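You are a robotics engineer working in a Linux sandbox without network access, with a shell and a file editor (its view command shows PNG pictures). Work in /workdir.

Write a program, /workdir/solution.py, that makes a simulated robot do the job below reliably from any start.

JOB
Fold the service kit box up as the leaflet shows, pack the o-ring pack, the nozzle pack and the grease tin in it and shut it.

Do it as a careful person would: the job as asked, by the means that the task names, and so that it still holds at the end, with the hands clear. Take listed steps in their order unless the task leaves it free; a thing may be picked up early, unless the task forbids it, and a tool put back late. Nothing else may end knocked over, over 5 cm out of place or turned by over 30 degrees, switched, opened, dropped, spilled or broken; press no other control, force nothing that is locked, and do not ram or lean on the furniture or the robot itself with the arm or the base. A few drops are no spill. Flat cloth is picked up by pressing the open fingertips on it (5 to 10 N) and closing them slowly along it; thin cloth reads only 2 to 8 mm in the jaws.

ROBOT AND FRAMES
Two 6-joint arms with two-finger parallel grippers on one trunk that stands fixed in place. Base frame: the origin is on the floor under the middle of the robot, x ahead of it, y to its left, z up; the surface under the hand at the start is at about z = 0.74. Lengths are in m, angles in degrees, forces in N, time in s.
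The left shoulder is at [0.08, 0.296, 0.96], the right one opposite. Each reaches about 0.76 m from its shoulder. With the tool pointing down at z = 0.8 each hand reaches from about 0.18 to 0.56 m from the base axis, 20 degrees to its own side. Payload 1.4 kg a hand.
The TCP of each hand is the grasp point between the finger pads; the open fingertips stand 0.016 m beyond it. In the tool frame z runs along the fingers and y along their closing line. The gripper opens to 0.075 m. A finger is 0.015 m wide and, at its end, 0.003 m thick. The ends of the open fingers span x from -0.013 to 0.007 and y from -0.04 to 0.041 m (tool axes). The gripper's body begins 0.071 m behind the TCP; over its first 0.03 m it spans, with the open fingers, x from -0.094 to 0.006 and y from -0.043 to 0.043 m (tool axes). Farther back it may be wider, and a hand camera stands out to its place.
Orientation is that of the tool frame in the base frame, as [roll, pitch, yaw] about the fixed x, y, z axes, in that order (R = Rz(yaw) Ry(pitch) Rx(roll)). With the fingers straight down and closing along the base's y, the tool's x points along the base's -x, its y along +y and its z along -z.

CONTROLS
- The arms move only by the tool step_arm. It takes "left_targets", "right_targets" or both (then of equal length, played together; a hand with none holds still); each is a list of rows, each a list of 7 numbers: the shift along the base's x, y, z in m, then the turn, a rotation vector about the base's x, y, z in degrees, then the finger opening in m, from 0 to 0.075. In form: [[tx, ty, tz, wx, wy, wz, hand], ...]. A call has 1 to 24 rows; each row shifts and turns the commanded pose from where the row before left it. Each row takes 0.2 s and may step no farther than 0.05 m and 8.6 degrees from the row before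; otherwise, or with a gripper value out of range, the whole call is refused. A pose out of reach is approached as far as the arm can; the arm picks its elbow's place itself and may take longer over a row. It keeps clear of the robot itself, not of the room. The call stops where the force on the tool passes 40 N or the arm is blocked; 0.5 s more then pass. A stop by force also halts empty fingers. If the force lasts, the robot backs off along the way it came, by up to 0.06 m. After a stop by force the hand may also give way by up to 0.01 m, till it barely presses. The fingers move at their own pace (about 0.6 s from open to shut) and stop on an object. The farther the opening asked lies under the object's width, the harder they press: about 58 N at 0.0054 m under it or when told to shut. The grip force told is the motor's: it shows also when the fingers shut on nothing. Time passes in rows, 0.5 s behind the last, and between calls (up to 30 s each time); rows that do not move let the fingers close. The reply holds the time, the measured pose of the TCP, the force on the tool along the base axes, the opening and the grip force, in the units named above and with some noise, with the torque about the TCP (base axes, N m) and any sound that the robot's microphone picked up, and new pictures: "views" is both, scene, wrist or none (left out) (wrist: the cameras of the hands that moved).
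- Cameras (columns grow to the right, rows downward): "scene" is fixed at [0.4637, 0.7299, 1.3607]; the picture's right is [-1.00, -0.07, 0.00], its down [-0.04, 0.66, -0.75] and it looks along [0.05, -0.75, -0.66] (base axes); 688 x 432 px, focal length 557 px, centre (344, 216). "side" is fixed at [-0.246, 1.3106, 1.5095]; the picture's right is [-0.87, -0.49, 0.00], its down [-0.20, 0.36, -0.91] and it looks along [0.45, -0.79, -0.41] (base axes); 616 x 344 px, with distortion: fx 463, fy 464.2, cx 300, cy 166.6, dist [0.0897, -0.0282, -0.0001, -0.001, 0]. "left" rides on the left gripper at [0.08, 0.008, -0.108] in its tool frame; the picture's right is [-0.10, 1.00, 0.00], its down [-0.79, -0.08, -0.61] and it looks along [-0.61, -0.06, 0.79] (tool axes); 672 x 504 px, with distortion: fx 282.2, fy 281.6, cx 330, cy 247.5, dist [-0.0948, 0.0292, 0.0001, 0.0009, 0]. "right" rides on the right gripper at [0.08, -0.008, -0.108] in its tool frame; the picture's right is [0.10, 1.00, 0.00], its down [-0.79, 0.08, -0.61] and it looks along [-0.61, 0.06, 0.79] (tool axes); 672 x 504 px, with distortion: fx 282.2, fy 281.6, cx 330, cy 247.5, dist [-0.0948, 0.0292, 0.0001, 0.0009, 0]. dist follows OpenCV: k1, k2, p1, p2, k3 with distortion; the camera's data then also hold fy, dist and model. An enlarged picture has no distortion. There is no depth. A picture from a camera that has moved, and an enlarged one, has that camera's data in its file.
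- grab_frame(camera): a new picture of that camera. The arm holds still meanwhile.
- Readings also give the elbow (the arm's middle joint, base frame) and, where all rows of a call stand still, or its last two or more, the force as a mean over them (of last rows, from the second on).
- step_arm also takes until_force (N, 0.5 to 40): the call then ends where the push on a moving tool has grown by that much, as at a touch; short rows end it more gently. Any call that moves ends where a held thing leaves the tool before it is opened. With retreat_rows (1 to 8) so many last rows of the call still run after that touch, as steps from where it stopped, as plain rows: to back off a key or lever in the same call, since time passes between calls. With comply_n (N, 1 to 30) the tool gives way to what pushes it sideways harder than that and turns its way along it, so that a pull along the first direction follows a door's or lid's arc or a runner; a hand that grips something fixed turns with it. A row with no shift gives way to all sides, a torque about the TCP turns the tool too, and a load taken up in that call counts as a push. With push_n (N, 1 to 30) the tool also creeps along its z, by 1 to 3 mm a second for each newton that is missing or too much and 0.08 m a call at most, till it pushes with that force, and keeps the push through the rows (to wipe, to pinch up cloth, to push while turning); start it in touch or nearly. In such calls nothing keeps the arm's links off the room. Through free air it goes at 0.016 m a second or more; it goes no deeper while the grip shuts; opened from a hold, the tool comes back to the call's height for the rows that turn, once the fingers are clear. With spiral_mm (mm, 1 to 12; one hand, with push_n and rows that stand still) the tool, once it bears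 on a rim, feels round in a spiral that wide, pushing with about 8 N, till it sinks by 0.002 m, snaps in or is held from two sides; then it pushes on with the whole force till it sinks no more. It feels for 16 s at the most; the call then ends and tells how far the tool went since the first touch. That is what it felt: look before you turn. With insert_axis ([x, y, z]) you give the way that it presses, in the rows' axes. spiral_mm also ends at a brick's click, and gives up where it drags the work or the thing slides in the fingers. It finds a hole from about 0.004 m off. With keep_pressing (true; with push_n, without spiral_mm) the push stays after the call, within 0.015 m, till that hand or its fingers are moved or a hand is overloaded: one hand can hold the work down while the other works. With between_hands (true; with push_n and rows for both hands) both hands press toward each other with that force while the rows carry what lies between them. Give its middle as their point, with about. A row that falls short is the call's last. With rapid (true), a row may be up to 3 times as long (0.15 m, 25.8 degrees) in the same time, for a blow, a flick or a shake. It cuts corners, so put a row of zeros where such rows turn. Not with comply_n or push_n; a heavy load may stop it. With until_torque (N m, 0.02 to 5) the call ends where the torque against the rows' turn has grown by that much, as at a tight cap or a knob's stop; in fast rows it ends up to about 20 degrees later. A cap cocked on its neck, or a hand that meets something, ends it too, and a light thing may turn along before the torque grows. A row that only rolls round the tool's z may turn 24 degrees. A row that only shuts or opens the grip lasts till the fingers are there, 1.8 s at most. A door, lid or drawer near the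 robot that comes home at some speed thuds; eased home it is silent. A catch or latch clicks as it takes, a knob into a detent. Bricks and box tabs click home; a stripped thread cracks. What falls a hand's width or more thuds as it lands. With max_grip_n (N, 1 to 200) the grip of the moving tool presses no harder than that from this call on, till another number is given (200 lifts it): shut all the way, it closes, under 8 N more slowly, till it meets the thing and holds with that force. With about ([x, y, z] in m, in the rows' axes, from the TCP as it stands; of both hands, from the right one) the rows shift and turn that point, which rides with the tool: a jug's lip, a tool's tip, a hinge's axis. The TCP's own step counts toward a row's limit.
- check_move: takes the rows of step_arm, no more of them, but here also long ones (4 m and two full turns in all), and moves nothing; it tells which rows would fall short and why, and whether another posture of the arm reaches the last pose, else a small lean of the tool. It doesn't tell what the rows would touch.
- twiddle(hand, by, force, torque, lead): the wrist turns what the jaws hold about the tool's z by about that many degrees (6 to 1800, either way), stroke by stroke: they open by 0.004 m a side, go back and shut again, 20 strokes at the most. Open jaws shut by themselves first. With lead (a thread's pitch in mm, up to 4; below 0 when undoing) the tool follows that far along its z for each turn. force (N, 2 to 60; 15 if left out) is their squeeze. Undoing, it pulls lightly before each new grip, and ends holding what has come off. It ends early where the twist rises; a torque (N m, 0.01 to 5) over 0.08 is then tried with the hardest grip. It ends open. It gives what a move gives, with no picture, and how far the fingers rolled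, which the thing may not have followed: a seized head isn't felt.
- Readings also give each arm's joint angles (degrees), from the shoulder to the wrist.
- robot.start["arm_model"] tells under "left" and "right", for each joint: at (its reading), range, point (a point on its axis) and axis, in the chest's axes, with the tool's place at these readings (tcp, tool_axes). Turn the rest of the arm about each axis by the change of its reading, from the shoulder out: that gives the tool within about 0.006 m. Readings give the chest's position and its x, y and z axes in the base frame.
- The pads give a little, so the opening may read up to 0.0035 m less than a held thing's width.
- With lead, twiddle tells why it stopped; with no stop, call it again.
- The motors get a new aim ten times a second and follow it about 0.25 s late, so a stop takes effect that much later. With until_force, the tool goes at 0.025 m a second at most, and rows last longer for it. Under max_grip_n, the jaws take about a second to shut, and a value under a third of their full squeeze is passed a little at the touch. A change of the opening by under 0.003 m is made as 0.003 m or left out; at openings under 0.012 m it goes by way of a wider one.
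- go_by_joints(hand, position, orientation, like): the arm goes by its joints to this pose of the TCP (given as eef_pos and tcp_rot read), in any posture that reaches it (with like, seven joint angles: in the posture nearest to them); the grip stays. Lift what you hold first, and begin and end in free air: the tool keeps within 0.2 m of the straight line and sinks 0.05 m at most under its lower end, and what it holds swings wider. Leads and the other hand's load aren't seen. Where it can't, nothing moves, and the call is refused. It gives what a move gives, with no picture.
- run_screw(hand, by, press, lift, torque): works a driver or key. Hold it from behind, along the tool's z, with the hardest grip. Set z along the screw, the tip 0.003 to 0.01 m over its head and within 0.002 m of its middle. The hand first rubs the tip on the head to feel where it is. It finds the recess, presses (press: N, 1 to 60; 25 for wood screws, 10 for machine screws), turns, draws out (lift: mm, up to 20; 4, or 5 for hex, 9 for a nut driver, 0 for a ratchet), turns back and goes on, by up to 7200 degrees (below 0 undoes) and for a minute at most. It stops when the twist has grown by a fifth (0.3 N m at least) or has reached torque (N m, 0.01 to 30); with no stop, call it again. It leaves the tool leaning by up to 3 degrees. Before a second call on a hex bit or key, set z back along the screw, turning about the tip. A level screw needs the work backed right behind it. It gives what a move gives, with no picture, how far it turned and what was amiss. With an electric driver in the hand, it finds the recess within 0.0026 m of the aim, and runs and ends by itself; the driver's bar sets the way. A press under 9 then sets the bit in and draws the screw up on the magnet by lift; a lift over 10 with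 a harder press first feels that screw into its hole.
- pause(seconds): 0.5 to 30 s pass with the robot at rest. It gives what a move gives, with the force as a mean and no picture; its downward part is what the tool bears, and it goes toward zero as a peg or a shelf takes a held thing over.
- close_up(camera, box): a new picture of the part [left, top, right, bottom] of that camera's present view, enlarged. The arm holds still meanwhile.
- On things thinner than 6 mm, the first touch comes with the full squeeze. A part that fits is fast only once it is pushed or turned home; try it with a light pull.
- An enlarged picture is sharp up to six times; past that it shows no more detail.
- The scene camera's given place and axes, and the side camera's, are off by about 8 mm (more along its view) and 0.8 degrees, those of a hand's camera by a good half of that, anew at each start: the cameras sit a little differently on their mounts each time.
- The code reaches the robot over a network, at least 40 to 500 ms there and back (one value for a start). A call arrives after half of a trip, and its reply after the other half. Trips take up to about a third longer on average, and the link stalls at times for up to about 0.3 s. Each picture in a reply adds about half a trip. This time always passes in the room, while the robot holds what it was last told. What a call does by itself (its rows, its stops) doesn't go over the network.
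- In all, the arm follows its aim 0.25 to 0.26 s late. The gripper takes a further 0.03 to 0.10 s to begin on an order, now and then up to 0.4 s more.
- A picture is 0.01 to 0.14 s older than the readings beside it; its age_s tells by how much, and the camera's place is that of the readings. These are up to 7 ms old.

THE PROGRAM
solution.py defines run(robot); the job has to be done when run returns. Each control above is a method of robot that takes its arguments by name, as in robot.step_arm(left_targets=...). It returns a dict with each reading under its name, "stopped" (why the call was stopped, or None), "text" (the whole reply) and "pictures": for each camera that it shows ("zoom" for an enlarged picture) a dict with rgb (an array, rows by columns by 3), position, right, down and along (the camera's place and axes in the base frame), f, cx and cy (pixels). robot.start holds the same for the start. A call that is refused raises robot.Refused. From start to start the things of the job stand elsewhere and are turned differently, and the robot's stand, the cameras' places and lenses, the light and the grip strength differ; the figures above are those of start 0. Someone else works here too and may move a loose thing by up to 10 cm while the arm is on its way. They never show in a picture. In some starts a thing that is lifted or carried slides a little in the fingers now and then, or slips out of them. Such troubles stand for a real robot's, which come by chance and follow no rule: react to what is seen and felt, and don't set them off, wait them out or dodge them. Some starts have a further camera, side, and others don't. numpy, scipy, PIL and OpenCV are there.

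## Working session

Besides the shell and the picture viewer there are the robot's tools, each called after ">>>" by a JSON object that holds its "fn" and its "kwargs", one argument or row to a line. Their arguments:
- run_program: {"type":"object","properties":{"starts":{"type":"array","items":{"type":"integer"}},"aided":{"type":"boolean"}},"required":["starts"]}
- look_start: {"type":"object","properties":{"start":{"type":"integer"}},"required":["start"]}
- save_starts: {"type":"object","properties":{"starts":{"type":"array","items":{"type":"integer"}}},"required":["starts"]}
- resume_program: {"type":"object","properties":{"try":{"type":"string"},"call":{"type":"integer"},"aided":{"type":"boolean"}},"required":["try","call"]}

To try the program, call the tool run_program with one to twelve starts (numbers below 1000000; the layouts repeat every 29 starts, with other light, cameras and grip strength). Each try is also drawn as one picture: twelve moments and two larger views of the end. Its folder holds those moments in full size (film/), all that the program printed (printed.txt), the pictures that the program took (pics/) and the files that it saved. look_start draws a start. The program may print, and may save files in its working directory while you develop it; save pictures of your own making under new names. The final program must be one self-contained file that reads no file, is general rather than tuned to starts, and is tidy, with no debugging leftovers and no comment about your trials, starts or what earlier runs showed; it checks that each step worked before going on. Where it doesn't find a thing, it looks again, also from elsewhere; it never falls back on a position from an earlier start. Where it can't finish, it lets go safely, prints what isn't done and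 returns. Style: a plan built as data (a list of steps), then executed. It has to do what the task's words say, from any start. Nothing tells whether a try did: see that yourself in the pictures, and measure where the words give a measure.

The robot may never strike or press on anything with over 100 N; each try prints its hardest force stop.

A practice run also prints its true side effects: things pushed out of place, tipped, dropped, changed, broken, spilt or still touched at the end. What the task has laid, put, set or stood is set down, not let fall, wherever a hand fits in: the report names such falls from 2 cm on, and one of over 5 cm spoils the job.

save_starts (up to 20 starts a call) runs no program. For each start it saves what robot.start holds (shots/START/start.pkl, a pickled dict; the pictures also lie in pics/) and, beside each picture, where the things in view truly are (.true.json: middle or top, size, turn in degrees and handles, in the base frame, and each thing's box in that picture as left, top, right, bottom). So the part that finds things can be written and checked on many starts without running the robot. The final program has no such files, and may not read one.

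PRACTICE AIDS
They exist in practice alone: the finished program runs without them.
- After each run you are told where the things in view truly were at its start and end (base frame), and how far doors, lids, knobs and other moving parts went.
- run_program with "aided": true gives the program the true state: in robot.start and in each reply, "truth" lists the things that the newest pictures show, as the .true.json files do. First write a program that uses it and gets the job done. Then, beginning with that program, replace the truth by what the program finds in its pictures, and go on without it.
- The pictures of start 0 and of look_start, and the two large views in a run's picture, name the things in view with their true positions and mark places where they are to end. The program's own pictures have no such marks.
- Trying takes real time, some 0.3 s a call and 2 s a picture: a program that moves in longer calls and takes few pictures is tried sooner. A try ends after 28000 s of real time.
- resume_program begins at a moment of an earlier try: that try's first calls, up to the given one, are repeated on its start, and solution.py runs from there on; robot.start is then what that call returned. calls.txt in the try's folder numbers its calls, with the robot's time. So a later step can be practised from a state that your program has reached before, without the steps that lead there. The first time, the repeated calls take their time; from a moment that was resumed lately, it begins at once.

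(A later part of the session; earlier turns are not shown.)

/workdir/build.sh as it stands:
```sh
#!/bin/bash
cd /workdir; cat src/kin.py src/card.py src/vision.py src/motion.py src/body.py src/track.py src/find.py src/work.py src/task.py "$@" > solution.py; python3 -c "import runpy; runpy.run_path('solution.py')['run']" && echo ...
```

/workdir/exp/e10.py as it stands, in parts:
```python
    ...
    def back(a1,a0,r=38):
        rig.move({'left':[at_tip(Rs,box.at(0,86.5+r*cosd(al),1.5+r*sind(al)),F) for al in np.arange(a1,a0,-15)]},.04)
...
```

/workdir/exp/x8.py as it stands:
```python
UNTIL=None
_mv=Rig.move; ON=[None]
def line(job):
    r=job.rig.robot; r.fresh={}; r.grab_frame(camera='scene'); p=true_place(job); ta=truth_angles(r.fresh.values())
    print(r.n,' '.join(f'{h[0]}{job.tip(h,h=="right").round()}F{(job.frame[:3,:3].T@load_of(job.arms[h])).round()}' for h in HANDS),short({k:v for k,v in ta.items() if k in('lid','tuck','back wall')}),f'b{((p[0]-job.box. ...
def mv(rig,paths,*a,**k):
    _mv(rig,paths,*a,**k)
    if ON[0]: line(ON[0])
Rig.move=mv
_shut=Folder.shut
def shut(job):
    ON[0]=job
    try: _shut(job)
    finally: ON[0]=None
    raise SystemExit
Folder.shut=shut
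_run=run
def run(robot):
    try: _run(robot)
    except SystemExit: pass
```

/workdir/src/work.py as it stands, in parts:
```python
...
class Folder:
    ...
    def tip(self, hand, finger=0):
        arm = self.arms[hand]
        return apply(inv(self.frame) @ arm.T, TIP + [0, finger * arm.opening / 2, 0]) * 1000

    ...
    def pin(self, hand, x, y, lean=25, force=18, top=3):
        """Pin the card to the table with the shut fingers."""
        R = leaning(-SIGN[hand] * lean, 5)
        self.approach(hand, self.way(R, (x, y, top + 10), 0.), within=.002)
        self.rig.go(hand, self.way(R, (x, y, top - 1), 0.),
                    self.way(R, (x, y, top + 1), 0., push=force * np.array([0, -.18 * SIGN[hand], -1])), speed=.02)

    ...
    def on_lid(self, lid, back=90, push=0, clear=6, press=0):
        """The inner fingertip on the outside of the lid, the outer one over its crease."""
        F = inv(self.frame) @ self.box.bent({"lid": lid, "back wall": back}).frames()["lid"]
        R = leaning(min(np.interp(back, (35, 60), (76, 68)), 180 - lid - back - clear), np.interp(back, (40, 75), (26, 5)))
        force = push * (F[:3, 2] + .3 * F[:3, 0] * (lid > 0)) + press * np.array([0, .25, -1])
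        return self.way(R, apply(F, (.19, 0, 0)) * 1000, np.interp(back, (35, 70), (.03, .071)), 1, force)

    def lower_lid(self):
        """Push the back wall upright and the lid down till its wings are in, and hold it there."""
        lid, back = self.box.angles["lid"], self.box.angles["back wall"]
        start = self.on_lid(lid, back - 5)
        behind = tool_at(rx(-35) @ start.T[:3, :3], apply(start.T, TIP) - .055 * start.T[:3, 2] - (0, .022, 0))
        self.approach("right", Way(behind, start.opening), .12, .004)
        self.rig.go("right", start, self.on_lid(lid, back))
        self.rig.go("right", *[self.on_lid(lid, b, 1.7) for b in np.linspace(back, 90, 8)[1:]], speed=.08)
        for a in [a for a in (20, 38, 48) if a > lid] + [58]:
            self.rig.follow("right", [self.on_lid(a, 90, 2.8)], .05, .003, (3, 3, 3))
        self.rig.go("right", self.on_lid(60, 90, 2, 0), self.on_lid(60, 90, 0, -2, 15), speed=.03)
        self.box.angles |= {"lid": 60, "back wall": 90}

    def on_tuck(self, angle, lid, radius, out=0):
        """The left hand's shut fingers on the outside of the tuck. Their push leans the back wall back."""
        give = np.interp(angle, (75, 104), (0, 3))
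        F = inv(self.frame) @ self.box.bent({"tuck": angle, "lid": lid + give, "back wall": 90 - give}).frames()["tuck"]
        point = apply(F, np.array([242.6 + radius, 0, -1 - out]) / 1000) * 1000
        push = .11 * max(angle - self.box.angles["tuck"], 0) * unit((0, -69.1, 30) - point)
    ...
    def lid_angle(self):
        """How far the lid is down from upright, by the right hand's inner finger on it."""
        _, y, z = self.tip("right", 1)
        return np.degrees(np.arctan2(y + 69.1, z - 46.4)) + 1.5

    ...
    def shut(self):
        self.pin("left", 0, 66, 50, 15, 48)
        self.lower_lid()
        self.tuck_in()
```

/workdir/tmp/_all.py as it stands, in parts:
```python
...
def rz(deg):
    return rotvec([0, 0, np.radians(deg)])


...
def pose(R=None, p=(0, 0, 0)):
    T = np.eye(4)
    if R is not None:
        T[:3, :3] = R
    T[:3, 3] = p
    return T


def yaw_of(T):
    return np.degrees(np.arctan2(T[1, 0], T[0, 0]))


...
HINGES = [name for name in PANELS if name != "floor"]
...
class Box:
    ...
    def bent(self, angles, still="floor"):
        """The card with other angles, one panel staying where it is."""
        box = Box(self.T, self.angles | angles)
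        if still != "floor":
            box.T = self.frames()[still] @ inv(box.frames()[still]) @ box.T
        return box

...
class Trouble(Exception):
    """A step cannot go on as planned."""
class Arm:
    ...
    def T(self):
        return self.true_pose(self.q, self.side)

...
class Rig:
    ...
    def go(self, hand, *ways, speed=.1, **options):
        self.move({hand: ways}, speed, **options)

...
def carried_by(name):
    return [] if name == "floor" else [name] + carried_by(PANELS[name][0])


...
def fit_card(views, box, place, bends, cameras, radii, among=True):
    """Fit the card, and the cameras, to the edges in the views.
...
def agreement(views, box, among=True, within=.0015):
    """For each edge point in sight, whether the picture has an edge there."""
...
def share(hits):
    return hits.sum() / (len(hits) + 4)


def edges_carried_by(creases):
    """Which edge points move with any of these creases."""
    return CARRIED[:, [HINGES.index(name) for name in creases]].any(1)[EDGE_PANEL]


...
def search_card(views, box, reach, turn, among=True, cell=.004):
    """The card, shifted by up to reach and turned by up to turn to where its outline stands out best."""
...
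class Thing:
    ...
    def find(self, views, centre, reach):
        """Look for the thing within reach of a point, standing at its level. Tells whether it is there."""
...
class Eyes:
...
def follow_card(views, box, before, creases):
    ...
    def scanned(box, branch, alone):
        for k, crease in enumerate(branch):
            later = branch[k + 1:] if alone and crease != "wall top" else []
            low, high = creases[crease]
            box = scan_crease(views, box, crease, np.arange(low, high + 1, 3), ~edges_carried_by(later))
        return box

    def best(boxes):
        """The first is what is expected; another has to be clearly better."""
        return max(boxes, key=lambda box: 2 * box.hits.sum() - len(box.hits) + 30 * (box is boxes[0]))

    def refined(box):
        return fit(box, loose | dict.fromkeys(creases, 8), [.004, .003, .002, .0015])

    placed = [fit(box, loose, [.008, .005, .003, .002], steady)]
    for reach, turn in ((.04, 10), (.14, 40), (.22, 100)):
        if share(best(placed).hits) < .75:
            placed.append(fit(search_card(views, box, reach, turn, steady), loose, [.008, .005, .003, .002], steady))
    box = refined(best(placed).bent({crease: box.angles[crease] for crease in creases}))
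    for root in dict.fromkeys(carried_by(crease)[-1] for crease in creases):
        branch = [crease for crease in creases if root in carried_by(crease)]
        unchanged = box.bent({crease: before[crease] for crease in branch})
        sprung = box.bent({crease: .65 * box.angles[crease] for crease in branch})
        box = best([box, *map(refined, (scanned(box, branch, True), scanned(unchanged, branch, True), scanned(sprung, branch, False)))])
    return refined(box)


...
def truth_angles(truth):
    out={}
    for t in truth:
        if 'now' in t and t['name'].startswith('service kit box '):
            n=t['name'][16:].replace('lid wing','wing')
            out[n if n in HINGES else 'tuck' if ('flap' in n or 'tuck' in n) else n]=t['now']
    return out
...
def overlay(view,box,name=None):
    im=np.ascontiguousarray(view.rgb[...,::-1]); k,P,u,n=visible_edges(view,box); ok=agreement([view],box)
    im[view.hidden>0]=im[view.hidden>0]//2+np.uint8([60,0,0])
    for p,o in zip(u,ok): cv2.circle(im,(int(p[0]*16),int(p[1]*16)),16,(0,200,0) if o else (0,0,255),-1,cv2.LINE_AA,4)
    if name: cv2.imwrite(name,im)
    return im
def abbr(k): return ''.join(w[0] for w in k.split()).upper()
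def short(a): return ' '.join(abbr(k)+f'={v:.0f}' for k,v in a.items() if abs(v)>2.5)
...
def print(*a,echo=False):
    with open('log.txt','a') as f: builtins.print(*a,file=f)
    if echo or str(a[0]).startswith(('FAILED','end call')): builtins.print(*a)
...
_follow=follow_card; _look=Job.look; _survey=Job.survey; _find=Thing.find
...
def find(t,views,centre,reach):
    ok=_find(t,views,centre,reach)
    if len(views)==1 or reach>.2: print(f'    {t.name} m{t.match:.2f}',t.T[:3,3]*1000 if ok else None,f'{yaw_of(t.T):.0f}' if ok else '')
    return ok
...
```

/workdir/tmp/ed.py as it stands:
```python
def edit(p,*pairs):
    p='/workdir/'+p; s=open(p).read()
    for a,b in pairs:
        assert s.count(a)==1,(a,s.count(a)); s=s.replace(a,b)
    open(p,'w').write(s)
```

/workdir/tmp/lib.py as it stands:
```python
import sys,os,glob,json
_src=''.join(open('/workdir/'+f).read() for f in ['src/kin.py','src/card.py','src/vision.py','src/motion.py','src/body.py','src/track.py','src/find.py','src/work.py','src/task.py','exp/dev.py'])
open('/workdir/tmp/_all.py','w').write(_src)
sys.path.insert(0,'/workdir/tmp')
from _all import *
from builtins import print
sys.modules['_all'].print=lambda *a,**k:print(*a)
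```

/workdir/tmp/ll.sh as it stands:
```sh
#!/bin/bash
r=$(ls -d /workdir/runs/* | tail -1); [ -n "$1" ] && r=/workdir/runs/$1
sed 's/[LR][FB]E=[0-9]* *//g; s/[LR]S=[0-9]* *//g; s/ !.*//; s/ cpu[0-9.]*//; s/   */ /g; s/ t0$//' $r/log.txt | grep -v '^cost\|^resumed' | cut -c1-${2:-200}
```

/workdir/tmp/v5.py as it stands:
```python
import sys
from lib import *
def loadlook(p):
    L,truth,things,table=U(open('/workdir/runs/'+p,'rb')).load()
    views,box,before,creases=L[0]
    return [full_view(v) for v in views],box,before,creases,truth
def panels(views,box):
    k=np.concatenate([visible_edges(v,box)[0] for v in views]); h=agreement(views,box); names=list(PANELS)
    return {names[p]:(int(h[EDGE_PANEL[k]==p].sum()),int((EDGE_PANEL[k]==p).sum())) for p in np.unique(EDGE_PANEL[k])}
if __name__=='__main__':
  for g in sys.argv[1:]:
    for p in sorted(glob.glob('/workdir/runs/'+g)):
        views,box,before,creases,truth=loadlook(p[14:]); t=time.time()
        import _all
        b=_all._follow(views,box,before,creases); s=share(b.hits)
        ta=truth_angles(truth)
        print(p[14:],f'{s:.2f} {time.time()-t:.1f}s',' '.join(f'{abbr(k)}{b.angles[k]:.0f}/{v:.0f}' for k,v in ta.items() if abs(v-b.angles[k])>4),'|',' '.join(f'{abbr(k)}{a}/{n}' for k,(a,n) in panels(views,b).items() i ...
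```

View /workdir/tmp/a.png

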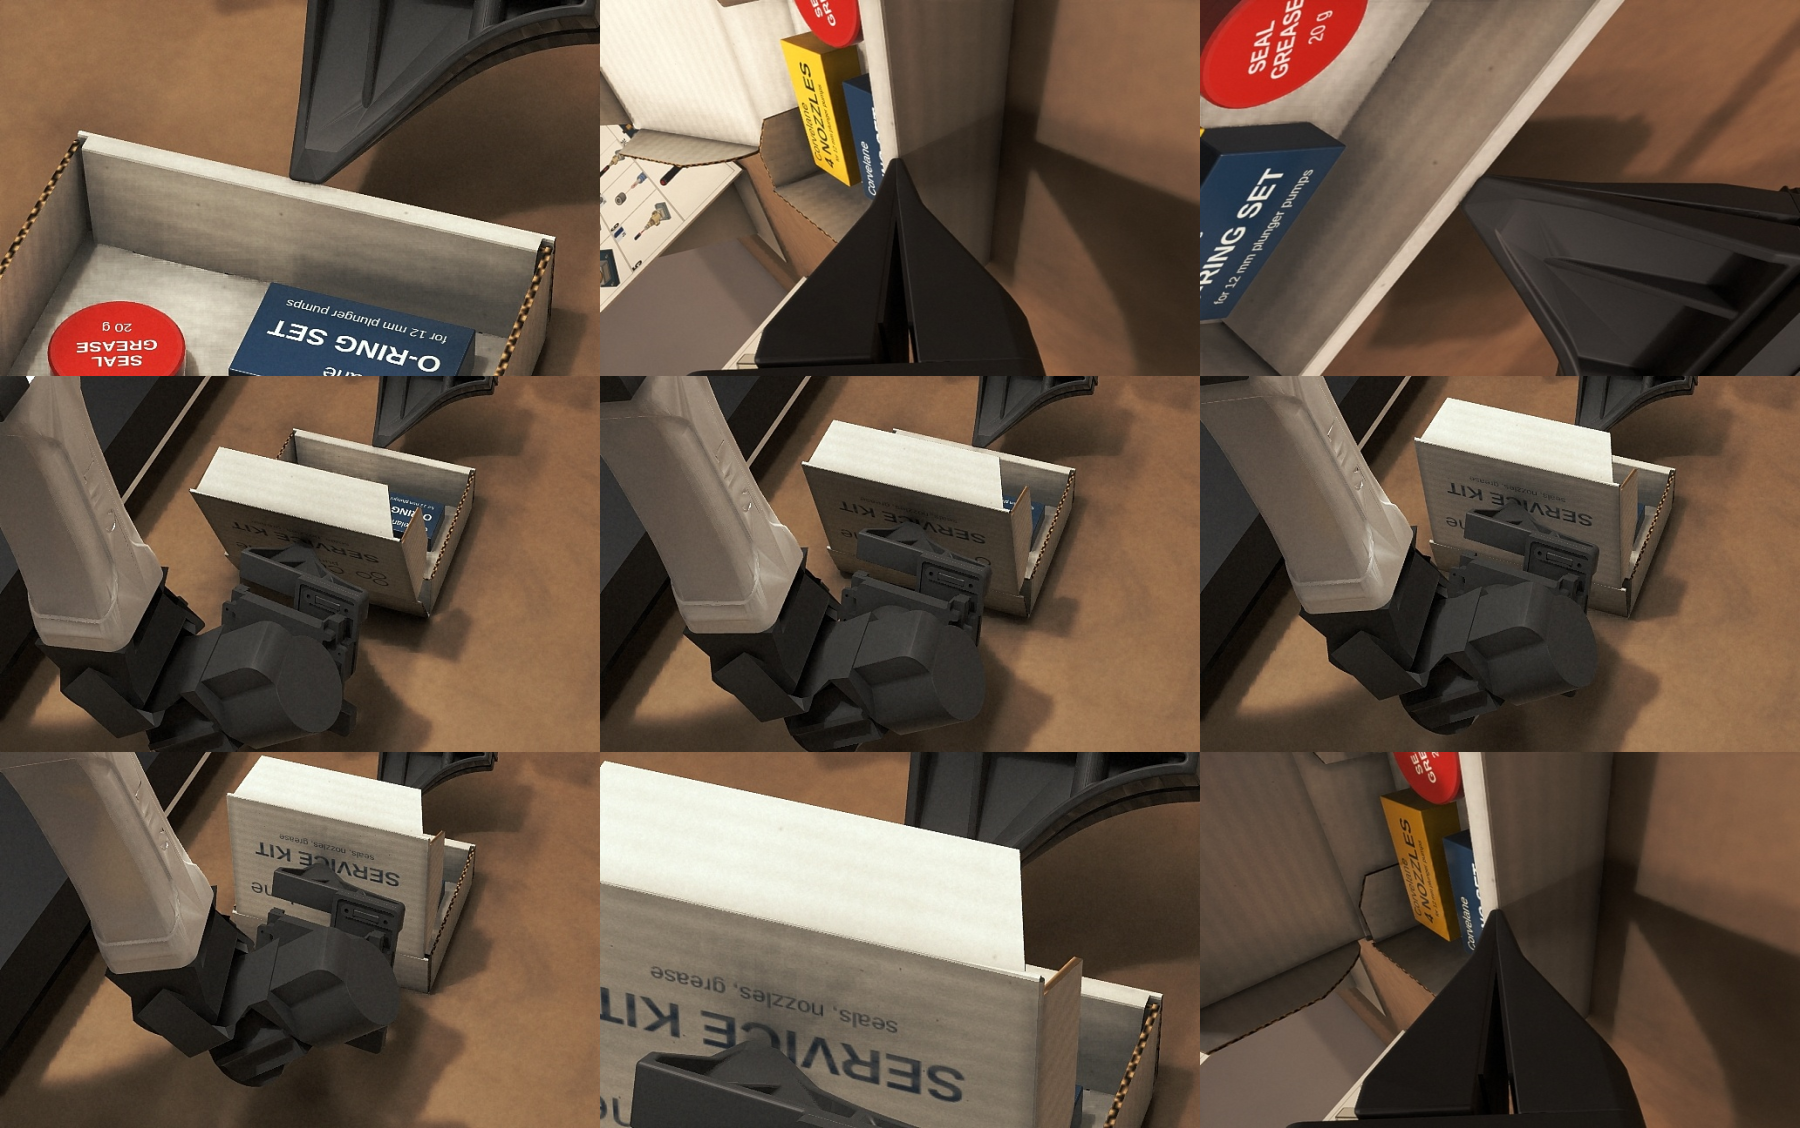

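```bash
cd /workdir; cat tmp/v12.py; ls runs/078_start10 | head -60; sed -n 288,345p src/task.py
```

```text
from v5 import *
import _all
k=float(sys.argv[1]); S=[]; bad=0
for p in sorted(glob.glob('/workdir/runs/061_start[0369]/look_*.pkl'))+sorted(glob.glob('/workdir/runs/061_start4/look_0[0-8]*.pkl'))+glob.glob('/workdir/runs/065*/look*.pkl'):
    if int(p[-8:-4])<100 or int(p[-8:-4])>860: continue
    views,box,before,creases,truth=loadlook(p[14:])
    if 'tuck' in creases and 'lid' in creases: creases['tuck']=(-12,102)
    for v in views:
        c=v.rgb.astype(np.float32)/255; v.white=cv2.GaussianBlur(np.maximum(c.min(2)-k*np.maximum(c[...,0]-c[...,2],0)+.12*k,0),(0,0),.6)
    b=_all._follow(views,box,before,creases); s=share(b.hits); S.append(s)
    ta=truth_angles(truth); e=' '.join(f'{abbr(n)}{b.angles[n]:.0f}/{v:.0f}' for n,v in ta.items() if abs(v-b.angles[n])>7.5)
    if e or s<.8: print(p[18:-4],f'{s:.2f}',e)
print(k,len(S),np.mean(S),np.percentile(S,[0,5,25,50])*100)
calls.txt
ck_17.pkl
ck_18.pkl
ck_19.pkl
ck_20.pkl
ck_21.pkl
ck_22.pkl
film
film.png
log.txt
look_0569.jpg
look_0569.pkl
look_0600.jpg
look_0600.pkl
look_0617.jpg
look_0617.pkl
look_0649.jpg
look_0649.pkl
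look_0666.jpg
look_0666.pkl
look_0697.jpg
look_0697.pkl
look_0726.jpg
look_0726.pkl
look_0745.jpg
look_0745.pkl
look_0812.pkl
look_0829.pkl
pics
printed.txt
s_0586_at.jpg
s_0636_at.jpg
solution.py
        angles = self.box.angles
        return angles["front wall"] > 82 and angles["wall top"] + angles["inner wall"] > 168

    def front_is_lifted(self):
        return self.box.at(-163.8, 0, 0, "inner wall")[2] - self.box.T[2, 3] > .0115

    def is_shut(self):
        angles = self.box.angles
        return abs(angles["back wall"] - 90) < 8 and abs(angles["lid"] - 90) < 9 and angles["tuck"] > 45

    def lies_at(self, T, within=.012, turn=4):
        d = difference(self.box.T, T)
        return np.linalg.norm(d[:3]) < within and abs(np.degrees(d[5])) < turn


# ---------------------------------------------------------------- the plan

# creases: those that the step bends, with the angles to look for them at; None if there is nothing to look at.
# needs: steps whose results have to hold before this one is tried.
Step = namedtuple("Step", "name act done creases needs tries", defaults=({}, (), 5))


def plan(job):
    def bend(name, act, crease, low, high, creases, *needs):
        return Step(name, act, lambda: low <= job.box.angles[crease] <= high, creases, needs)

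    def place(name, act, x, y, within=.016, turn=4):
        turned = pose(rz(-90), (x, y, TABLE))
        return Step(name, partial(act, turned), partial(job.lies_at, turned, within, turn), {}, [room])

    def clear(name, areas):
        return Step(name, lambda: job.set_aside(areas()), lambda: not job.in_the_way(areas()), {}, (), 10)

    front = {"front wall": (0, 96), "wall top": (0, 96)}
    back = {"back wall": (0, 96)}
    way = clear("clear the blank's way", job.sweep)
    room = clear("make room for folding", lambda: WORK_AREA)
    flat = Step("lay the blank straight again", job.straighten, partial(job.lies_at, HOME, .025, 8), {}, [way])
    home = Step("put the blank back", partial(job.turn_box, HOME), partial(job.lies_at, HOME, .03, 9), {}, [room])
    turned = place("turn the front to the left again", job.turn_box, .385, .045, .025, 7)
    between = place("bring the box between the hands", job.shift_tray, .36, .025)
    ears = [bend(f"fold the {hand} {end} ear in", partial(job.fold_ear, hand, end), f"{hand} {end} ear", 76, 106,
                 {f"{hand} {end} ear": (0, 135)}, home, room) for hand in HANDS for end in ENDS]
    flaps = [
        bend("raise the back wall and fold the left wing", partial(job.fold_wing, "left"), "left wing", 80, 104,
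             back | {"left wing": (0, 120)}, room, place("bring the left wing within reach", job.shift_tray, .365, .12)),
        bend("fold the right wing", partial(job.fold_wing, "right"), "right wing", 80, 104,
             back | {"right wing": (0, 120)}, room, place("bring the right wing within reach", job.shift_tray, .40, .14)),
        bend("fold the tuck", job.bend_tuck, "tuck", 48, 95,
             back | {"tuck": (0, 96)}, room, place("bring the tuck within reach", job.shift_tray, .38, .11))]
    packing = [Step(f"pack the {thing.name}", partial(job.pack, thing), partial(getattr, thing, "packed"), {}, [between], 7)
               for thing in job.things]
    return [
        Step("find the blank", job.find_blank, lambda: len(job.places) > 0, None),
        Step("find the things to pack", partial(job.search_table, job.things),
             lambda: all(thing.T is not None for thing in job.things), None),
        Step("lay the blank straight", job.straighten, partial(job.lies_at, HOME), {}, [way], 8),
        Step("calibrate close to the blank", lambda: job.survey(LOW_VIEWS, job.box.T, .01), lambda: len(job.places) > 1,
```

```bash
cd /workdir/tmp; cat v5.py; cat > w1.py <<'EOF'
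from v5 import *
import _all
views,box,before,creases,truth=loadlook(sys.argv[1])
print(short(box.angles),'|',short(before),creases); print(short(truth_angles(truth)))
b=_all._follow(views,box,before,creases); print(share(b.hits),b.T[:2,3]*1000,yaw_of(b.T),short(b.angles))
tb=[t for t in truth if t['name']=='service kit box']; print(tb)
cv2.imwrite('a.png',np.hstack([cv2.resize(overlay(v,b),(660,int(660*v.size[1]/v.size[0])))[:410] for v in views]))
EOF
python3 w1.py 078_start10/look_0812.pkl
```

```text
import sys
from lib import *
def loadlook(p):
    L,truth,things,table=U(open('/workdir/runs/'+p,'rb')).load()
    views,box,before,creases=L[0]
    return [full_view(v) for v in views],box,before,creases,truth
def panels(views,box):
    k=np.concatenate([visible_edges(v,box)[0] for v in views]); h=agreement(views,box); names=list(PANELS)
    return {names[p]:(int(h[EDGE_PANEL[k]==p].sum()),int((EDGE_PANEL[k]==p).sum())) for p in np.unique(EDGE_PANEL[k])}
if __name__=='__main__':
  for g in sys.argv[1:]:
    for p in sorted(glob.glob('/workdir/runs/'+g)):
        views,box,before,creases,truth=loadlook(p[14:]); t=time.time()
        import _all
        b=_all._follow(views,box,before,creases); s=share(b.hits)
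        ta=truth_angles(truth)
        print(p[14:],f'{s:.2f} {time.time()-t:.1f}s',' '.join(f'{abbr(k)}{b.angles[k]:.0f}/{v:.0f}' for k,v in ta.items() if abs(v-b.angles[k])>4),'|',' '.join(f'{abbr(k)}{a}/{n}' for k,(a,n) in panels(views,b).items() if a<.7*n))
FW=89 WT=85 IW=93 BW=89 L=93 T=86 LS=89 LFE=94 LBE=87 LW=87 RS=89 RFE=94 RBE=88 RW=88 | FW=89 WT=85 IW=93 BW=29 T=59 LS=89 LFE=94 LBE=87 LW=87 RS=89 RFE=94 RBE=88 RW=88 {'back wall': (0, 96), 'lid': (0, 96), 'tuck': (-12, 102)}
RFE=90 WT=88 FW=89 T=50 IW=91 RS=89 RW=88 L=50 RBE=89 LW=88 LS=89
0.07468879668049792 [255.4 207. ] 1.3857764982639904 FW=88 WT=85 IW=93 BW=96 L=78 T=96 LS=89 LFE=94 LBE=87 LW=87 RS=88 RFE=94 RBE=88 RW=88
[{'name': 'service kit box', 'centre': [0.367, 0.068, 0.741], 'size': [0.173, 0.138, 0.003], 'yaw': 173.0, 'tilt': 0, 'foot_top_z': [0.74, 0.743]}]
```

View /workdir/tmp/a.png

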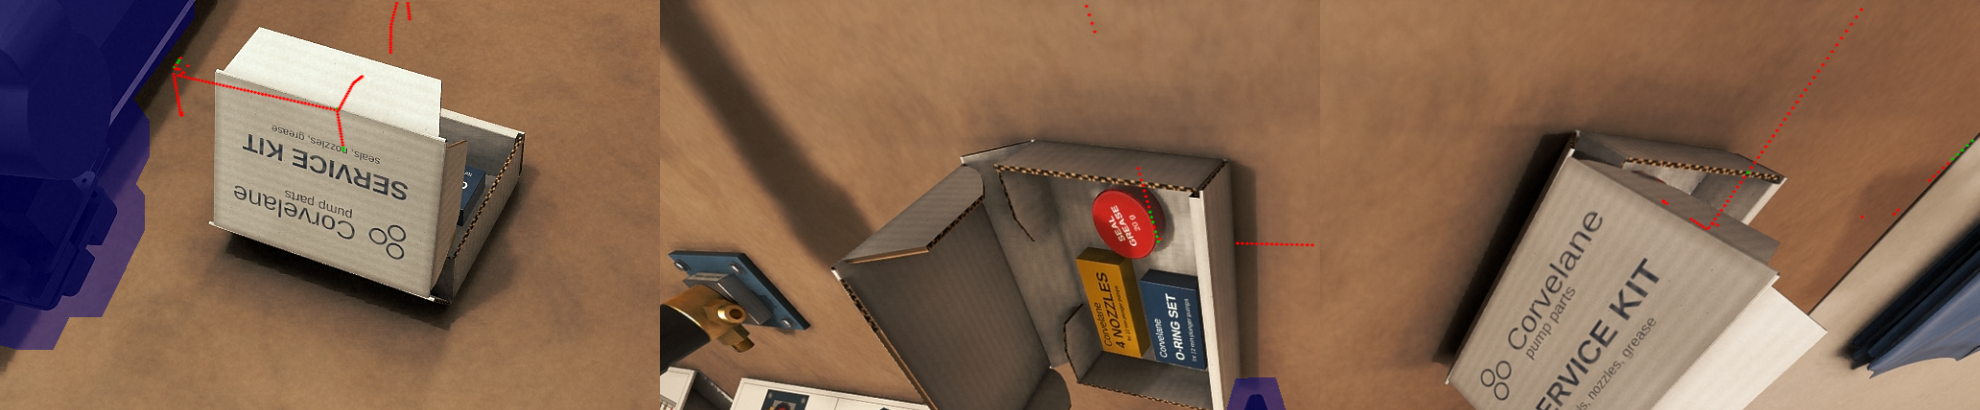

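```bash
cd /workdir/tmp; cat lib.py; cat > w2.py <<'EOF'
from v5 import *
import _all
views,box,before,creases,truth=loadlook(sys.argv[1])
place, cameras = [.01, .01, 0, 0, 0, .05], [[.0006] * 3 + [.002] * 3] * len(views)
starts = [view.T for view in views]
steady, loose = ~edges_carried_by(creases), dict.fromkeys(HINGES, 3)
def fit(box, bends, radii, among=True):
    for view, T in zip(views, starts): view.T = T
    box = fit_card(views, box, place, bends, cameras, radii, among)
    box.hits = agreement(views, box, among)
    return box
for name,shape in (('exp',box),('before',box.bent({c:before[c] for c in creases})),('sprung',box.bent({c:.65*box.angles[c] for c in creases}))):
    for reach, turn in ((0,0),(.04, 10), (.14, 40), (.22, 100)):
        t=time.time()
        b=fit(search_card(views, shape, reach, turn, steady) if reach else shape, loose, [.008, .005, .003, .002], steady)
        print(name,reach,b.hits.sum(),len(b.hits),(b.T[:2,3]*1000).round(),round(yaw_of(b.T),1),round(time.time()-t,1))
print([ (t['name'][16:],t.get('now')) for t in truth if 'now' in t])
EOF
python3 w2.py 078_start10/look_0812.pkl
```

```text
import sys,os,glob,json
_src=''.join(open('/workdir/'+f).read() for f in ['src/kin.py','src/card.py','src/vision.py','src/motion.py','src/body.py','src/track.py','src/find.py','src/work.py','src/task.py','exp/dev.py'])
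open('/workdir/tmp/_all.py','w').write(_src)
sys.path.insert(0,'/workdir/tmp')
from _all import *
from builtins import print
sys.modules['_all'].print=lambda *a,**k:print(*a)
exp 0 44 544 [362.  34.] -88.9 0.1
exp 0.04 130 553 [367.  23.] -95.1 0.1
exp 0.14 66 392 [270. 121.] -89.8 0.2
exp 0.22 30 213 [255. 208.] 0.8 0.5
before 0 68 766 [363.  34.] -89.2 0.1
before 0.04 160 771 [367.  21.] -95.2 0.1
before 0.14 30 382 [226.  75.] -50.5 0.2
before 0.22 16 102 [149. 216.] 6.6 0.6
sprung 0 40 333 [363.  37.] -88.8 0.1
sprung 0.04 150 344 [371.  58.] -95.1 0.1
sprung 0.14 2 63 [246. -95.] -69.1 0.2
sprung 0.22 21 345 [363. 239.] -4.4 0.3
[('right front ear', 89.6), ('wall top', 88.1), ('front wall', 89.3), ('lid flap', 49.5), ('inner wall', 91.0), ('right side', 89.1), ('right lid wing', 88.3), ('lid', 49.9), ('right back ear', 88.7), ('left lid wing', 87.5), ('left side', 89.1)]
```

```bash
cd /workdir/tmp; cat > w2.py <<'EOF'
from v5 import *
import _all
views,box,before,creases,truth=loadlook(sys.argv[1])
place, cameras = [.01, .01, 0, 0, 0, .05], [[.0006] * 3 + [.002] * 3] * len(views)
starts = [view.T for view in views]
steady, loose = ~edges_carried_by(creases), dict.fromkeys(HINGES, 3)
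def fit(box, bends, radii, among=True):
    for view, T in zip(views, starts): view.T = T
    box = fit_card(views, box, place, bends, cameras, radii, among)
    box.hits = agreement(views, box, among)
    return box
for name,shape in (('50',box.bent({'lid':50,'tuck':50})),('60',box.bent({'lid':60,'tuck':59}))):
  for among in (steady,True):
    for reach, turn in ((.04, 10), (.14, 40), (.22, 100)):
        t=time.time()
        b=fit(search_card(views, shape, reach, turn, among) if reach else shape, loose|{'lid':8,'tuck':8}, [.008, .005, .003, .002], among)
        print(name,among is True,reach,b.hits.sum(),len(b.hits),(b.T[:2,3]*1000).round(),round(yaw_of(b.T),1),round(time.time()-t,1),b.angles['lid'],b.angles['back wall'])
b=box.bent({'lid':50,'tuck':50}); b.T=pose(rz(-95.3),(.373,.078,.74)); b=fit(b,loose,[.008, .005, .003, .002]); print(b.hits.sum(),len(b.hits),b.T[:2,3],short(b.angles)); print(panels(views,b))
cv2.imwrite('a.png',np.hstack([cv2.resize(overlay(v,b),(660,int(660*v.size[1]/v.size[0])))[:410] for v in views]))
EOF
python3 w2.py 078_start10/look_0812.pkl
```

```text
50 False 0.04 150 253 [371.  70.] -95.0 0.1 50.0 89.0
50 False 0.14 31 129 [257.  84.] -90.4 0.1 50.0 89.0
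50 False 0.22 0 25 [158.  50.] -68.9 0.3 50.0 89.0
50 True 0.04 194 650 [372.  79.] -95.5 0.2 49.93584270907306 88.62861337084254
50 True 0.14 46 402 [278. 141.] -85.8 0.3 49.6346389499259 89.34249602240564
50 True 0.22 45 302 [ 256. -182.] -95.2 0.7 48.98023224398503 88.94906503514541
60 False 0.04 151 243 [371.  72.] -95.1 0.1 60.0 89.0
60 False 0.14 25 116 [258.  88.] -89.8 0.1 60.0 89.0
60 False 0.22 6 97 [167.  25.] -63.0 0.3 60.0 89.0
60 True 0.04 131 690 [367.  21.] -95.3 0.2 59.089788497755826 88.83515619311213
60 True 0.14 18 285 [263. 172.] -49.1 0.3 58.13355301992821 88.91060438250669
60 True 0.22 6 32 [140. 252.] 174.7 0.7 60.0 89.0
187 643 [0.4 0.1] FW=89 WT=85 IW=93 BW=89 L=50 T=50 LS=89 LFE=94 LBE=87 LW=87 RS=90 RFE=95 RBE=88 RW=87
{'front wall': (35, 39), 'wall top': (11, 16), 'inner wall': (1, 2), 'back wall': (1, 65), 'lid': (4, 80), 'tuck': (2, 214), 'left side': (60, 61), 'left front ear': (0, 1), 'left back ear': (2, 16), 'left wing': (0, 16), 'right side': (66, 94), 'right front ear': (1, 1), 'right back ear': (2, 4), 'right wing': (2, 34)}
```

View /workdir/tmp/a.png

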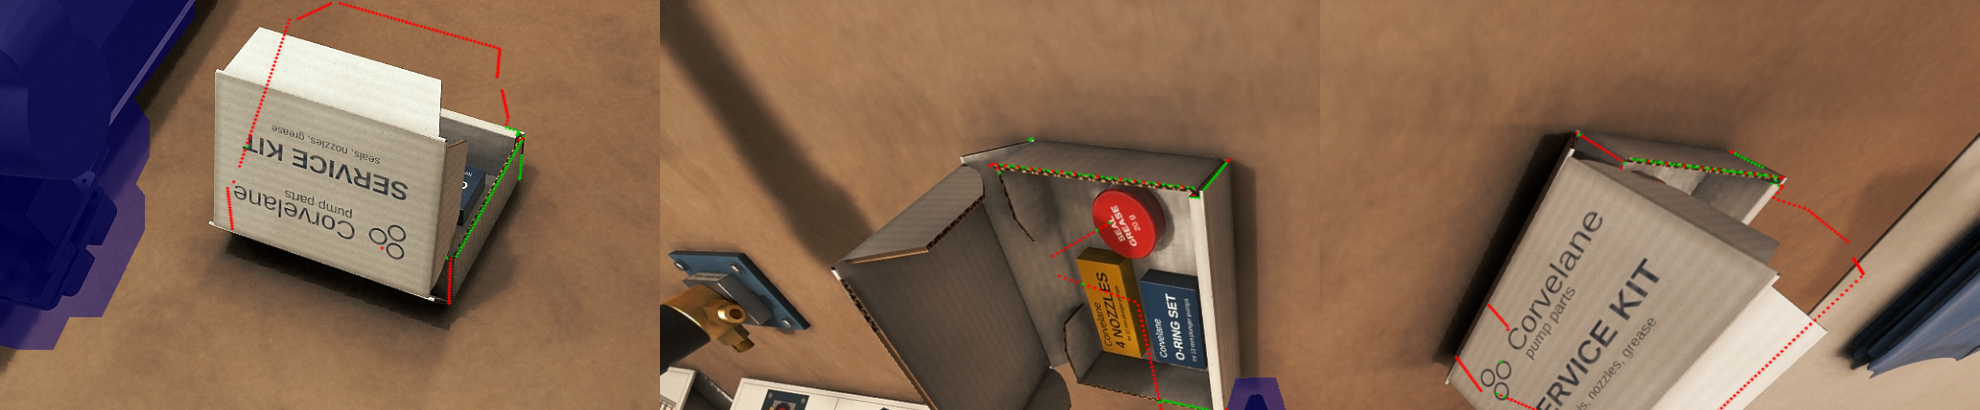

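```bash
cd /workdir/tmp; nproc; free -g | head -2; python3 - <<'EOF'
from ed import edit
edit('src/find.py',('''    placed = [fit(box, loose, [.008, .005, .003, .002], steady)]
    for reach, turn in ((.04, 10), (.14, 40), (.22, 100)):
        if share(best(placed).hits) < .75:
            placed.append(fit(search_card(views, box, reach, turn, steady), loose, [.008, .005, .003, .002], steady))
    box = refined(best(placed).bent({crease: box.angles[crease] for crease in creases}))
    for root in dict.fromkeys(carried_by(crease)[-1] for crease in creases):
        branch = [crease for crease in creases if root in carried_by(crease)]
        unchanged = box.bent({crease: before[crease] for crease in branch})
        sprung = box.bent({crease: .65 * box.angles[crease] for crease in branch})
        box = best([box, *map(refined, (scanned(box, branch, True), scanned(unchanged, branch, True), scanned(sprung, branch, False)))])
    return refined(box)
''','''    def shapes(box, branch):
        """The card as it is expected, as it was, and as it may have sprung back."""
        return box, box.bent({name: before[name] for name in branch}), box.bent({name: .62 * box.angles[name] for name in branch})

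    def unfolded(box):
        for root in dict.fromkeys(carried_by(crease)[-1] for crease in creases):
            branch = [crease for crease in creases if root in carried_by(crease)]
            box = best([box, *[refined(scanned(shape, branch, k < 2)) for k, shape in enumerate(shapes(box, branch))]])
        return refined(box)

    found = []
    for reach, turn in ((0, 0), (.03, 8), (.06, 16), (.14, 40), (.22, 100)):
        for shape in shapes(box, creases)[:3 if reach and creases else 1]:
            placed = fit(search_card(views, shape, reach, turn, steady) if reach else shape, loose, [.008, .005, .003, .002], steady)
            if share(placed.hits) > .3 or not found:
                found.append(unfolded(refined(placed.bent({crease: shape.angles[crease] for crease in creases}))))
            if share(best(found).hits) > .75:
                return best(found)
    return max(found, key=lambda box: 3 * box.hits.sum() - len(box.hits))
'''))
EOF
cat > w3.py <<'EOF'
import os; os.environ['OMP_NUM_THREADS']=os.environ['OPENBLAS_NUM_THREADS']='1'
from v5 import *
import _all, multiprocessing as mp
cv2.setNumThreads(1)
def one(p):
    try: views,box,before,creases,truth=loadlook(p[14:])
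    except Exception as e: return p,None
    t=time.process_time(); b=_all._follow(views,box,before,creases); ta=truth_angles(truth)
    c=[t for t in truth if t['name']=='service kit box']
    return p,dict(s=share(b.hits),t=time.process_time()-t,T=b.T,a=b.angles,ta=ta,off=(np.array(c[0]['centre'])-b.T[:3,3])[:2]*1000 if c else None)
if __name__=='__main__':
    ps=[p for g in sys.argv[2:] for p in sorted(glob.glob('/workdir/runs/'+g))]
    with mp.Pool(os.cpu_count()) as P: R=dict(P.map(one,ps,1))
    pickle.dump(R,open(sys.argv[1],'wb'))
    for p,r in R.items():
        if r is None: continue
        e=' '.join(f'{abbr(n)}{r["a"][n]:.0f}/{v:.0f}' for n,v in r['ta'].items() if abs(v-r['a'][n])>8)
        if e or r['s']<.75 or r['t']>6: print(p[14:-4],f'{r["s"]:.2f} {r["t"]:.0f}s',r['off'],e)
    print(len(R),np.mean([r['t'] for r in R.values() if r]))
EOF
time python3 w3.py r1.pkl '078*/look_08*.pkl'
```

```text
2
               total        used        free      shared  buff/cache   available
Mem:               3           0           3           0           0           3
078_start10/look_0812 0.83 7s [ -5.9 -12. ] 
2 5.5370623995
real	0m7.003s
user	0m11.515s
sys	0m0.064s
```

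```bash
cd /workdir/tmp; ls /workdir/runs/068*/look_*.pkl | wc -l; time timeout 570 python3 w3.py r1.pkl '068*/look_*.pkl'
```

```text
324
068_start1/look_0810 0.68 2s [ -4.7 -13.8] T17/89
068_start10/look_0705 0.92 0s [ -3.2 -11.4] LFE76/90
068_start11/look_0765 0.74 25s [ 6.7 -4.4] 
068_start12/look_0729 0.71 28s [-3.1 -0.6] 
068_start13/look_0495 0.02 6s [-125.7  219.5] FW90/76 IW57/121 RS82/92 LS84/92 LBE88/46
068_start13/look_0508 0.02 6s [-125.5  220.7] FW60/82 IW0/129 WT90/-2 RS82/92 LS83/92 LBE88/46
068_start19/look_0521 0.74 16s [  0.2 -10.8] 
068_start19/look_0787 0.75 27s [-0.2 -9.6] T58/87
068_start2/look_0659 0.73 27s [ 5.7 -1.3] T69/85
068_start2/look_0702 0.73 27s [ 5.7 -0.5] T69/84
068_start2/look_0746 0.75 27s [ 5.3 -1.2] 
068_start5/look_0727 0.68 28s [ 2.2 -0.5] 
068_start5/look_0770 0.78 2s [2.8 0.3] T72/84 RW108/88
068_start5/look_0813 0.71 28s [2.6 0.6] RW108/88
068_start7/look_0760 0.73 27s [-2.9 -1.4] T71/88
068_start8/look_0706 0.74 26s [ 6.4 -6.5] 
324 1.7081714316031253
real	4m54.501s
user	9m24.874s
sys	0m1.011s
```

```bash
cd /workdir/tmp; ./ll.sh 068_start1 | tail -22 | cut -c1-220; python3 w1.py 068_start1/look_0810.pkl
```

```text
 look676 t1425 trust0.80 box[358.4 27.5] -90.8 FW=90 WT=85 IW=93 BW=27 T=59 LW=87 RW=88 || off[ -4.4 -13.5] -1.5 true:
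[22] shut the box call 676 real1693
 look731 t1516 trust0.80 box[369.9 4.1] -84.4 FW=89 WT=84 IW=92 BW=13 T=78 LW=87 RW=88 || off[ -4.9 -13.1] -1.6 true:
 > bring the box between the hands
 look742 t1538 trust0.78 box[359. 27.1] -90.4 FW=90 WT=84 IW=92 BW=12 T=75 LW=87 RW=88 || off[ -4. -14.1] -1.9 true:
 look794 t1625 trust0.79 box[360.2 5.6] -88.1 FW=89 WT=83 IW=92 BW=9 T=15 LW=87 RW=88 || off[ -5.2 -13.6] -1.9 true: T=89
 > bring the box between the hands
 look810x2 t1648 trust0.76 box[358.6 25.9] -90.2 FW=90 WT=83 IW=92 BW=9 T=88 LW=88 RW=88 || off[ -4.6 -14.9] -2.1 true:
 call 821 ['stopped in row 4 (right hand): the force on the tool passed its limit at 40 N (the readings are from after the stop); the commanded pose is now the measured one']
Trouble while trying to shut the box: stopped in row 4 (right hand): the force on the tool passed its limit at 40 N (the readings are from after the stop); the commanded pose is now the measured one
 call 828 ['the right forearm leant on something, up to 5 N']
 call 829 ['the right forearm leant on something, up to 6 N']
 call 830 ['the right forearm leant on something, up to 5 N']
 look835 t1702 trust0.83 box[360.4 30.7] -90.0 FW=91 WT=83 IW=92 BW=7 T=88 LW=87 RW=88 || off[ -4.4 -13.7] -1.8 true:
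 call 846 ['stopped in row 4 (right hand): the force on the tool passed its limit at 40 N (the readings are from after the stop); the commanded pose is now the measured one']
Trouble while trying to shut the box: stopped in row 4 (right hand): the force on the tool passed its limit at 40 N (the readings are from after the stop); the commanded pose is now the measured one
 call 852 ['the right forearm leant on something, up to 12 N']
 call 853 ['the right forearm leant on something, up to 13 N']
 call 854 ['the right forearm leant on something, up to 13 N']
 call 855 ['the right forearm leant on something, up to 12 N']
 look860 t1750 trust0.83 box[360.4 32.2] -88.8 FW=90 WT=83 IW=92 BW=6 T=88 LW=87 RW=88 || off[ -4.4 -13.2] -1.8 true:
FAILED shut the box cannot shut the box
FW=89 WT=83 IW=92 BW=9 T=15 LS=91 LFE=89 LBE=84 LW=87 RS=90 RFE=96 RBE=89 RW=88 | FW=89 WT=83 IW=92 BW=9 T=15 LS=91 LFE=89 LBE=84 LW=87 RS=90 RFE=96 RBE=89 RW=88 {}
T=89 RW=88 WT=84 RFE=90 FW=89 LW=88 IW=95 RBE=90 LFE=90 BW=10
0.675 [358.7  24.8] -90.31316443259442 FW=90 WT=83 IW=92 BW=10 T=17 LS=91 LFE=89 LBE=84 LW=87 RS=90 RFE=96 RBE=89 RW=88
[{'name': 'service kit box', 'centre': [0.354, 0.011, 0.741], 'size': [0.173, 0.138, 0.003], 'yaw': 178.0, 'tilt': 0, 'foot_top_z': [0.74, 0.743]}]
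```

View /workdir/tmp/a.png

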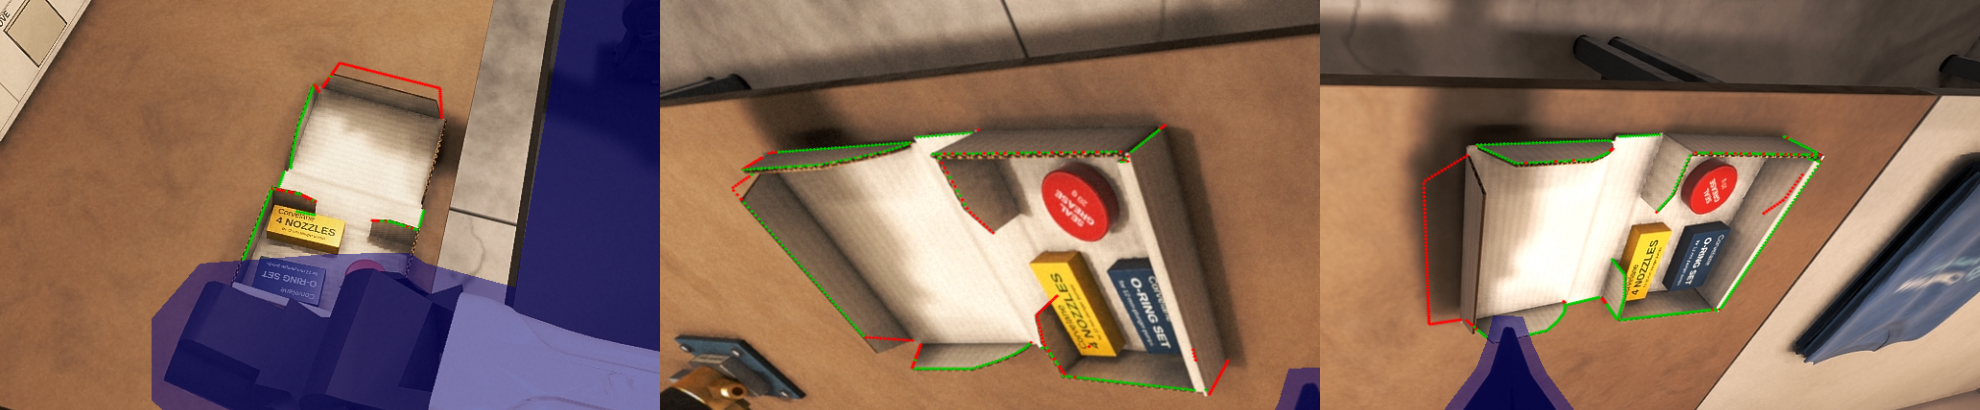

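```bash
cd /workdir/tmp; python3 - <<'EOF'
from ed import edit
edit('src/find.py',("if share(best(found).hits) > .75:","if share(best(found).hits) > .7:"))
edit('src/work.py',('''        self.rig.go("right", self.on_lid(60, 90, 2, 0), self.on_lid(60, 90, 0, -2, 15), speed=.03)
        self.box.angles |= {"lid": 60, "back wall": 90}
''','''        self.box.angles |= {"lid": 60, "back wall": 90}
        if np.abs(self.tip("left") - (0, 61, 47)).max() > 9:
            raise Trouble("the tray has slipped from under the left hand")
        self.rig.go("right", self.on_lid(60, 90, 2, 0), self.on_lid(60, 90, 0, -2, 15), speed=.03)
        if self.lid_angle() > 72:
            raise Trouble("the lid has gone down ahead of the tuck")
'''),('self.pin("left", 0, 66, 50, 15, 48)','self.pin("left", 0, 61, 60, 15, 49)'))
EOF
cd ..; ./build.sh exp/dev.py exp/x8.py
```

```text
built
```

>>> {"fn": "resume_program", "kwargs": {
  "try": "078_start10",
  "call": 745,
  "aided": true
}}

```text
start 10: the program ran to its end; ended at 1479 s after 94 calls; force stops 0; side effects: none; picture: runs/081_start10/film.png
truly, at the start (base frame, m): service kit box middle [0.311, 0.046, 0.741], turned -85.0 degrees; o-ring pack middle [0.32, 0.302, 0.749], turned 101.0 degrees; service kit box inside top [0.313, 0.046, 0.743], turned -85.0 degrees; nozzle pack middle [0.584, -0.092, 0.749], turned -125.0 degrees; grease tin middle [0.448, -0.156, 0.749], turned -160.0 degrees; adjusting knob middle [0.405, -0.47, 0.853], turned -90.0 degrees; service kit box left back ear middle [0.392, 0.163, 0.741], turned to 0.0 degrees (shut 90.0, open 0.0); service kit box left side middle [0.301, 0.155, 0.741], turned to 0.0 degrees (shut 90.0, open 0.0); service kit box left lid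 wing middle [0.483, 0.161, 0.741], turned to 0.0 degrees (shut 90.0, open 0.0); service kit box left front ear middle [0.207, 0.146, 0.741], turned to -0.0 degrees (shut 90.0, open 0.0); service kit box back wall middle [0.403, 0.054, 0.741], turned to -0.0 degrees (shut 90.0, open 0.0); scrap dish middle [0.285, -0.62, 0.752], turned -90.0 degrees; service kit box lid middle [0.489, 0.062, 0.741], turned to -0.0 degrees (shut 90.0, open 0.0); new piston middle [0.445, -0.605, 0.79], turned -90.0 degrees; service kit box front wall middle [0.22, 0.037, 0.741], turned to -0.0 degrees (shut 90.0, open 0.0); service kit box wall top middle [0.194, 0.035, 0.741], turned to -0.0 degrees (shut 90.0, open 0.0)
truly, at the end (base frame, m): service kit box middle [0.357, 0.032, 0.741], turned 180.0 degrees; o-ring pack middle [0.387, 0.054, 0.752], turned 180.0 degrees; service kit box inside top [0.357, 0.031, 0.743], turned 180.0 degrees; nozzle pack middle [0.381, 0.002, 0.752], turned 180.0 degrees; grease tin middle [0.31, 0.03, 0.752], turned -159.0 degrees; service kit box lid middle [0.357, 0.025, 0.787], turned to 92.3 degrees (shut 90.0, open 0.0); service kit box wall top middle [0.357, 0.098, 0.787], turned to 88.9 degrees (shut 90.0, open 0.0); service kit box front wall middle [0.357, 0.102, 0.764], turned to 89.3 degrees (shut 90.0, open 0.0); service kit box lid flap middle [0.357, 0.09, 0.769], turned to 87.1 degrees (shut 90.0, open 0.0); service kit box inner wall middle [0.357, 0.095, 0.764], turned to 90.2 degrees (shut 90.0, open 0.0); service kit box back wall middle [0.356, -0.038, 0.764], turned to 87.1 degrees (shut 90.0, open 0.0); service kit box left back ear middle [0.418, -0.034, 0.764], turned to 89.3 degrees (shut 90.0, open 0.0); service kit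 box right back ear middle [0.295, -0.033, 0.764], turned to 89.3 degrees (shut 90.0, open 0.0); service kit box right front ear middle [0.299, 0.099, 0.764], turned to 89.6 degrees (shut 90.0, open 0.0); service kit box left lid wing middle [0.439, 0.027, 0.77], turned to 87.6 degrees (shut 90.0, open 0.0); service kit box right lid wing middle [0.274, 0.029, 0.77], turned to 88.3 degrees (shut 90.0, open 0.0)
truly, parts that move: service kit box left back ear turns from 90 (shut) to 0 (open) degrees: 0 at the start, 0 to 90.5 on the way, 89.3 at the end; service kit box left side turns from 90 (shut) to 0 (open) degrees: 0 at the start, 0 to 89.5 on the way, 89.5 at the end; service kit box left lid wing turns from 90 (shut) to 0 (open) degrees: 0 at the start, 0 to 87.6 on the way, 87.6 at the end; service kit box left front ear turns from 90 (shut) to 0 (open) degrees: -0 at the start, -0 to -0 on the way, -0 at the end; service kit box back wall turns from 90 (shut) to 0 (open) degrees: -0 at the start, -0 to 90.6 on the way, 87.1 at the end; service kit box lid turns from 90 (shut) to 0 (open) degrees: -0 at the start, -1.3 to 92.4 on the way, 92.3 at the end; service kit box front wall turns from 90 (shut) to 0 (open) degrees: -0 at the start, -0 to 89.4 on the way, 89.3 at the end; service kit box wall top turns from 90 (shut) to 0 (open) degrees: -0 at the start, -0 to 88.9 on the way, 88.9 at the end
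resumed 080_start10/ck_22.pkl
```

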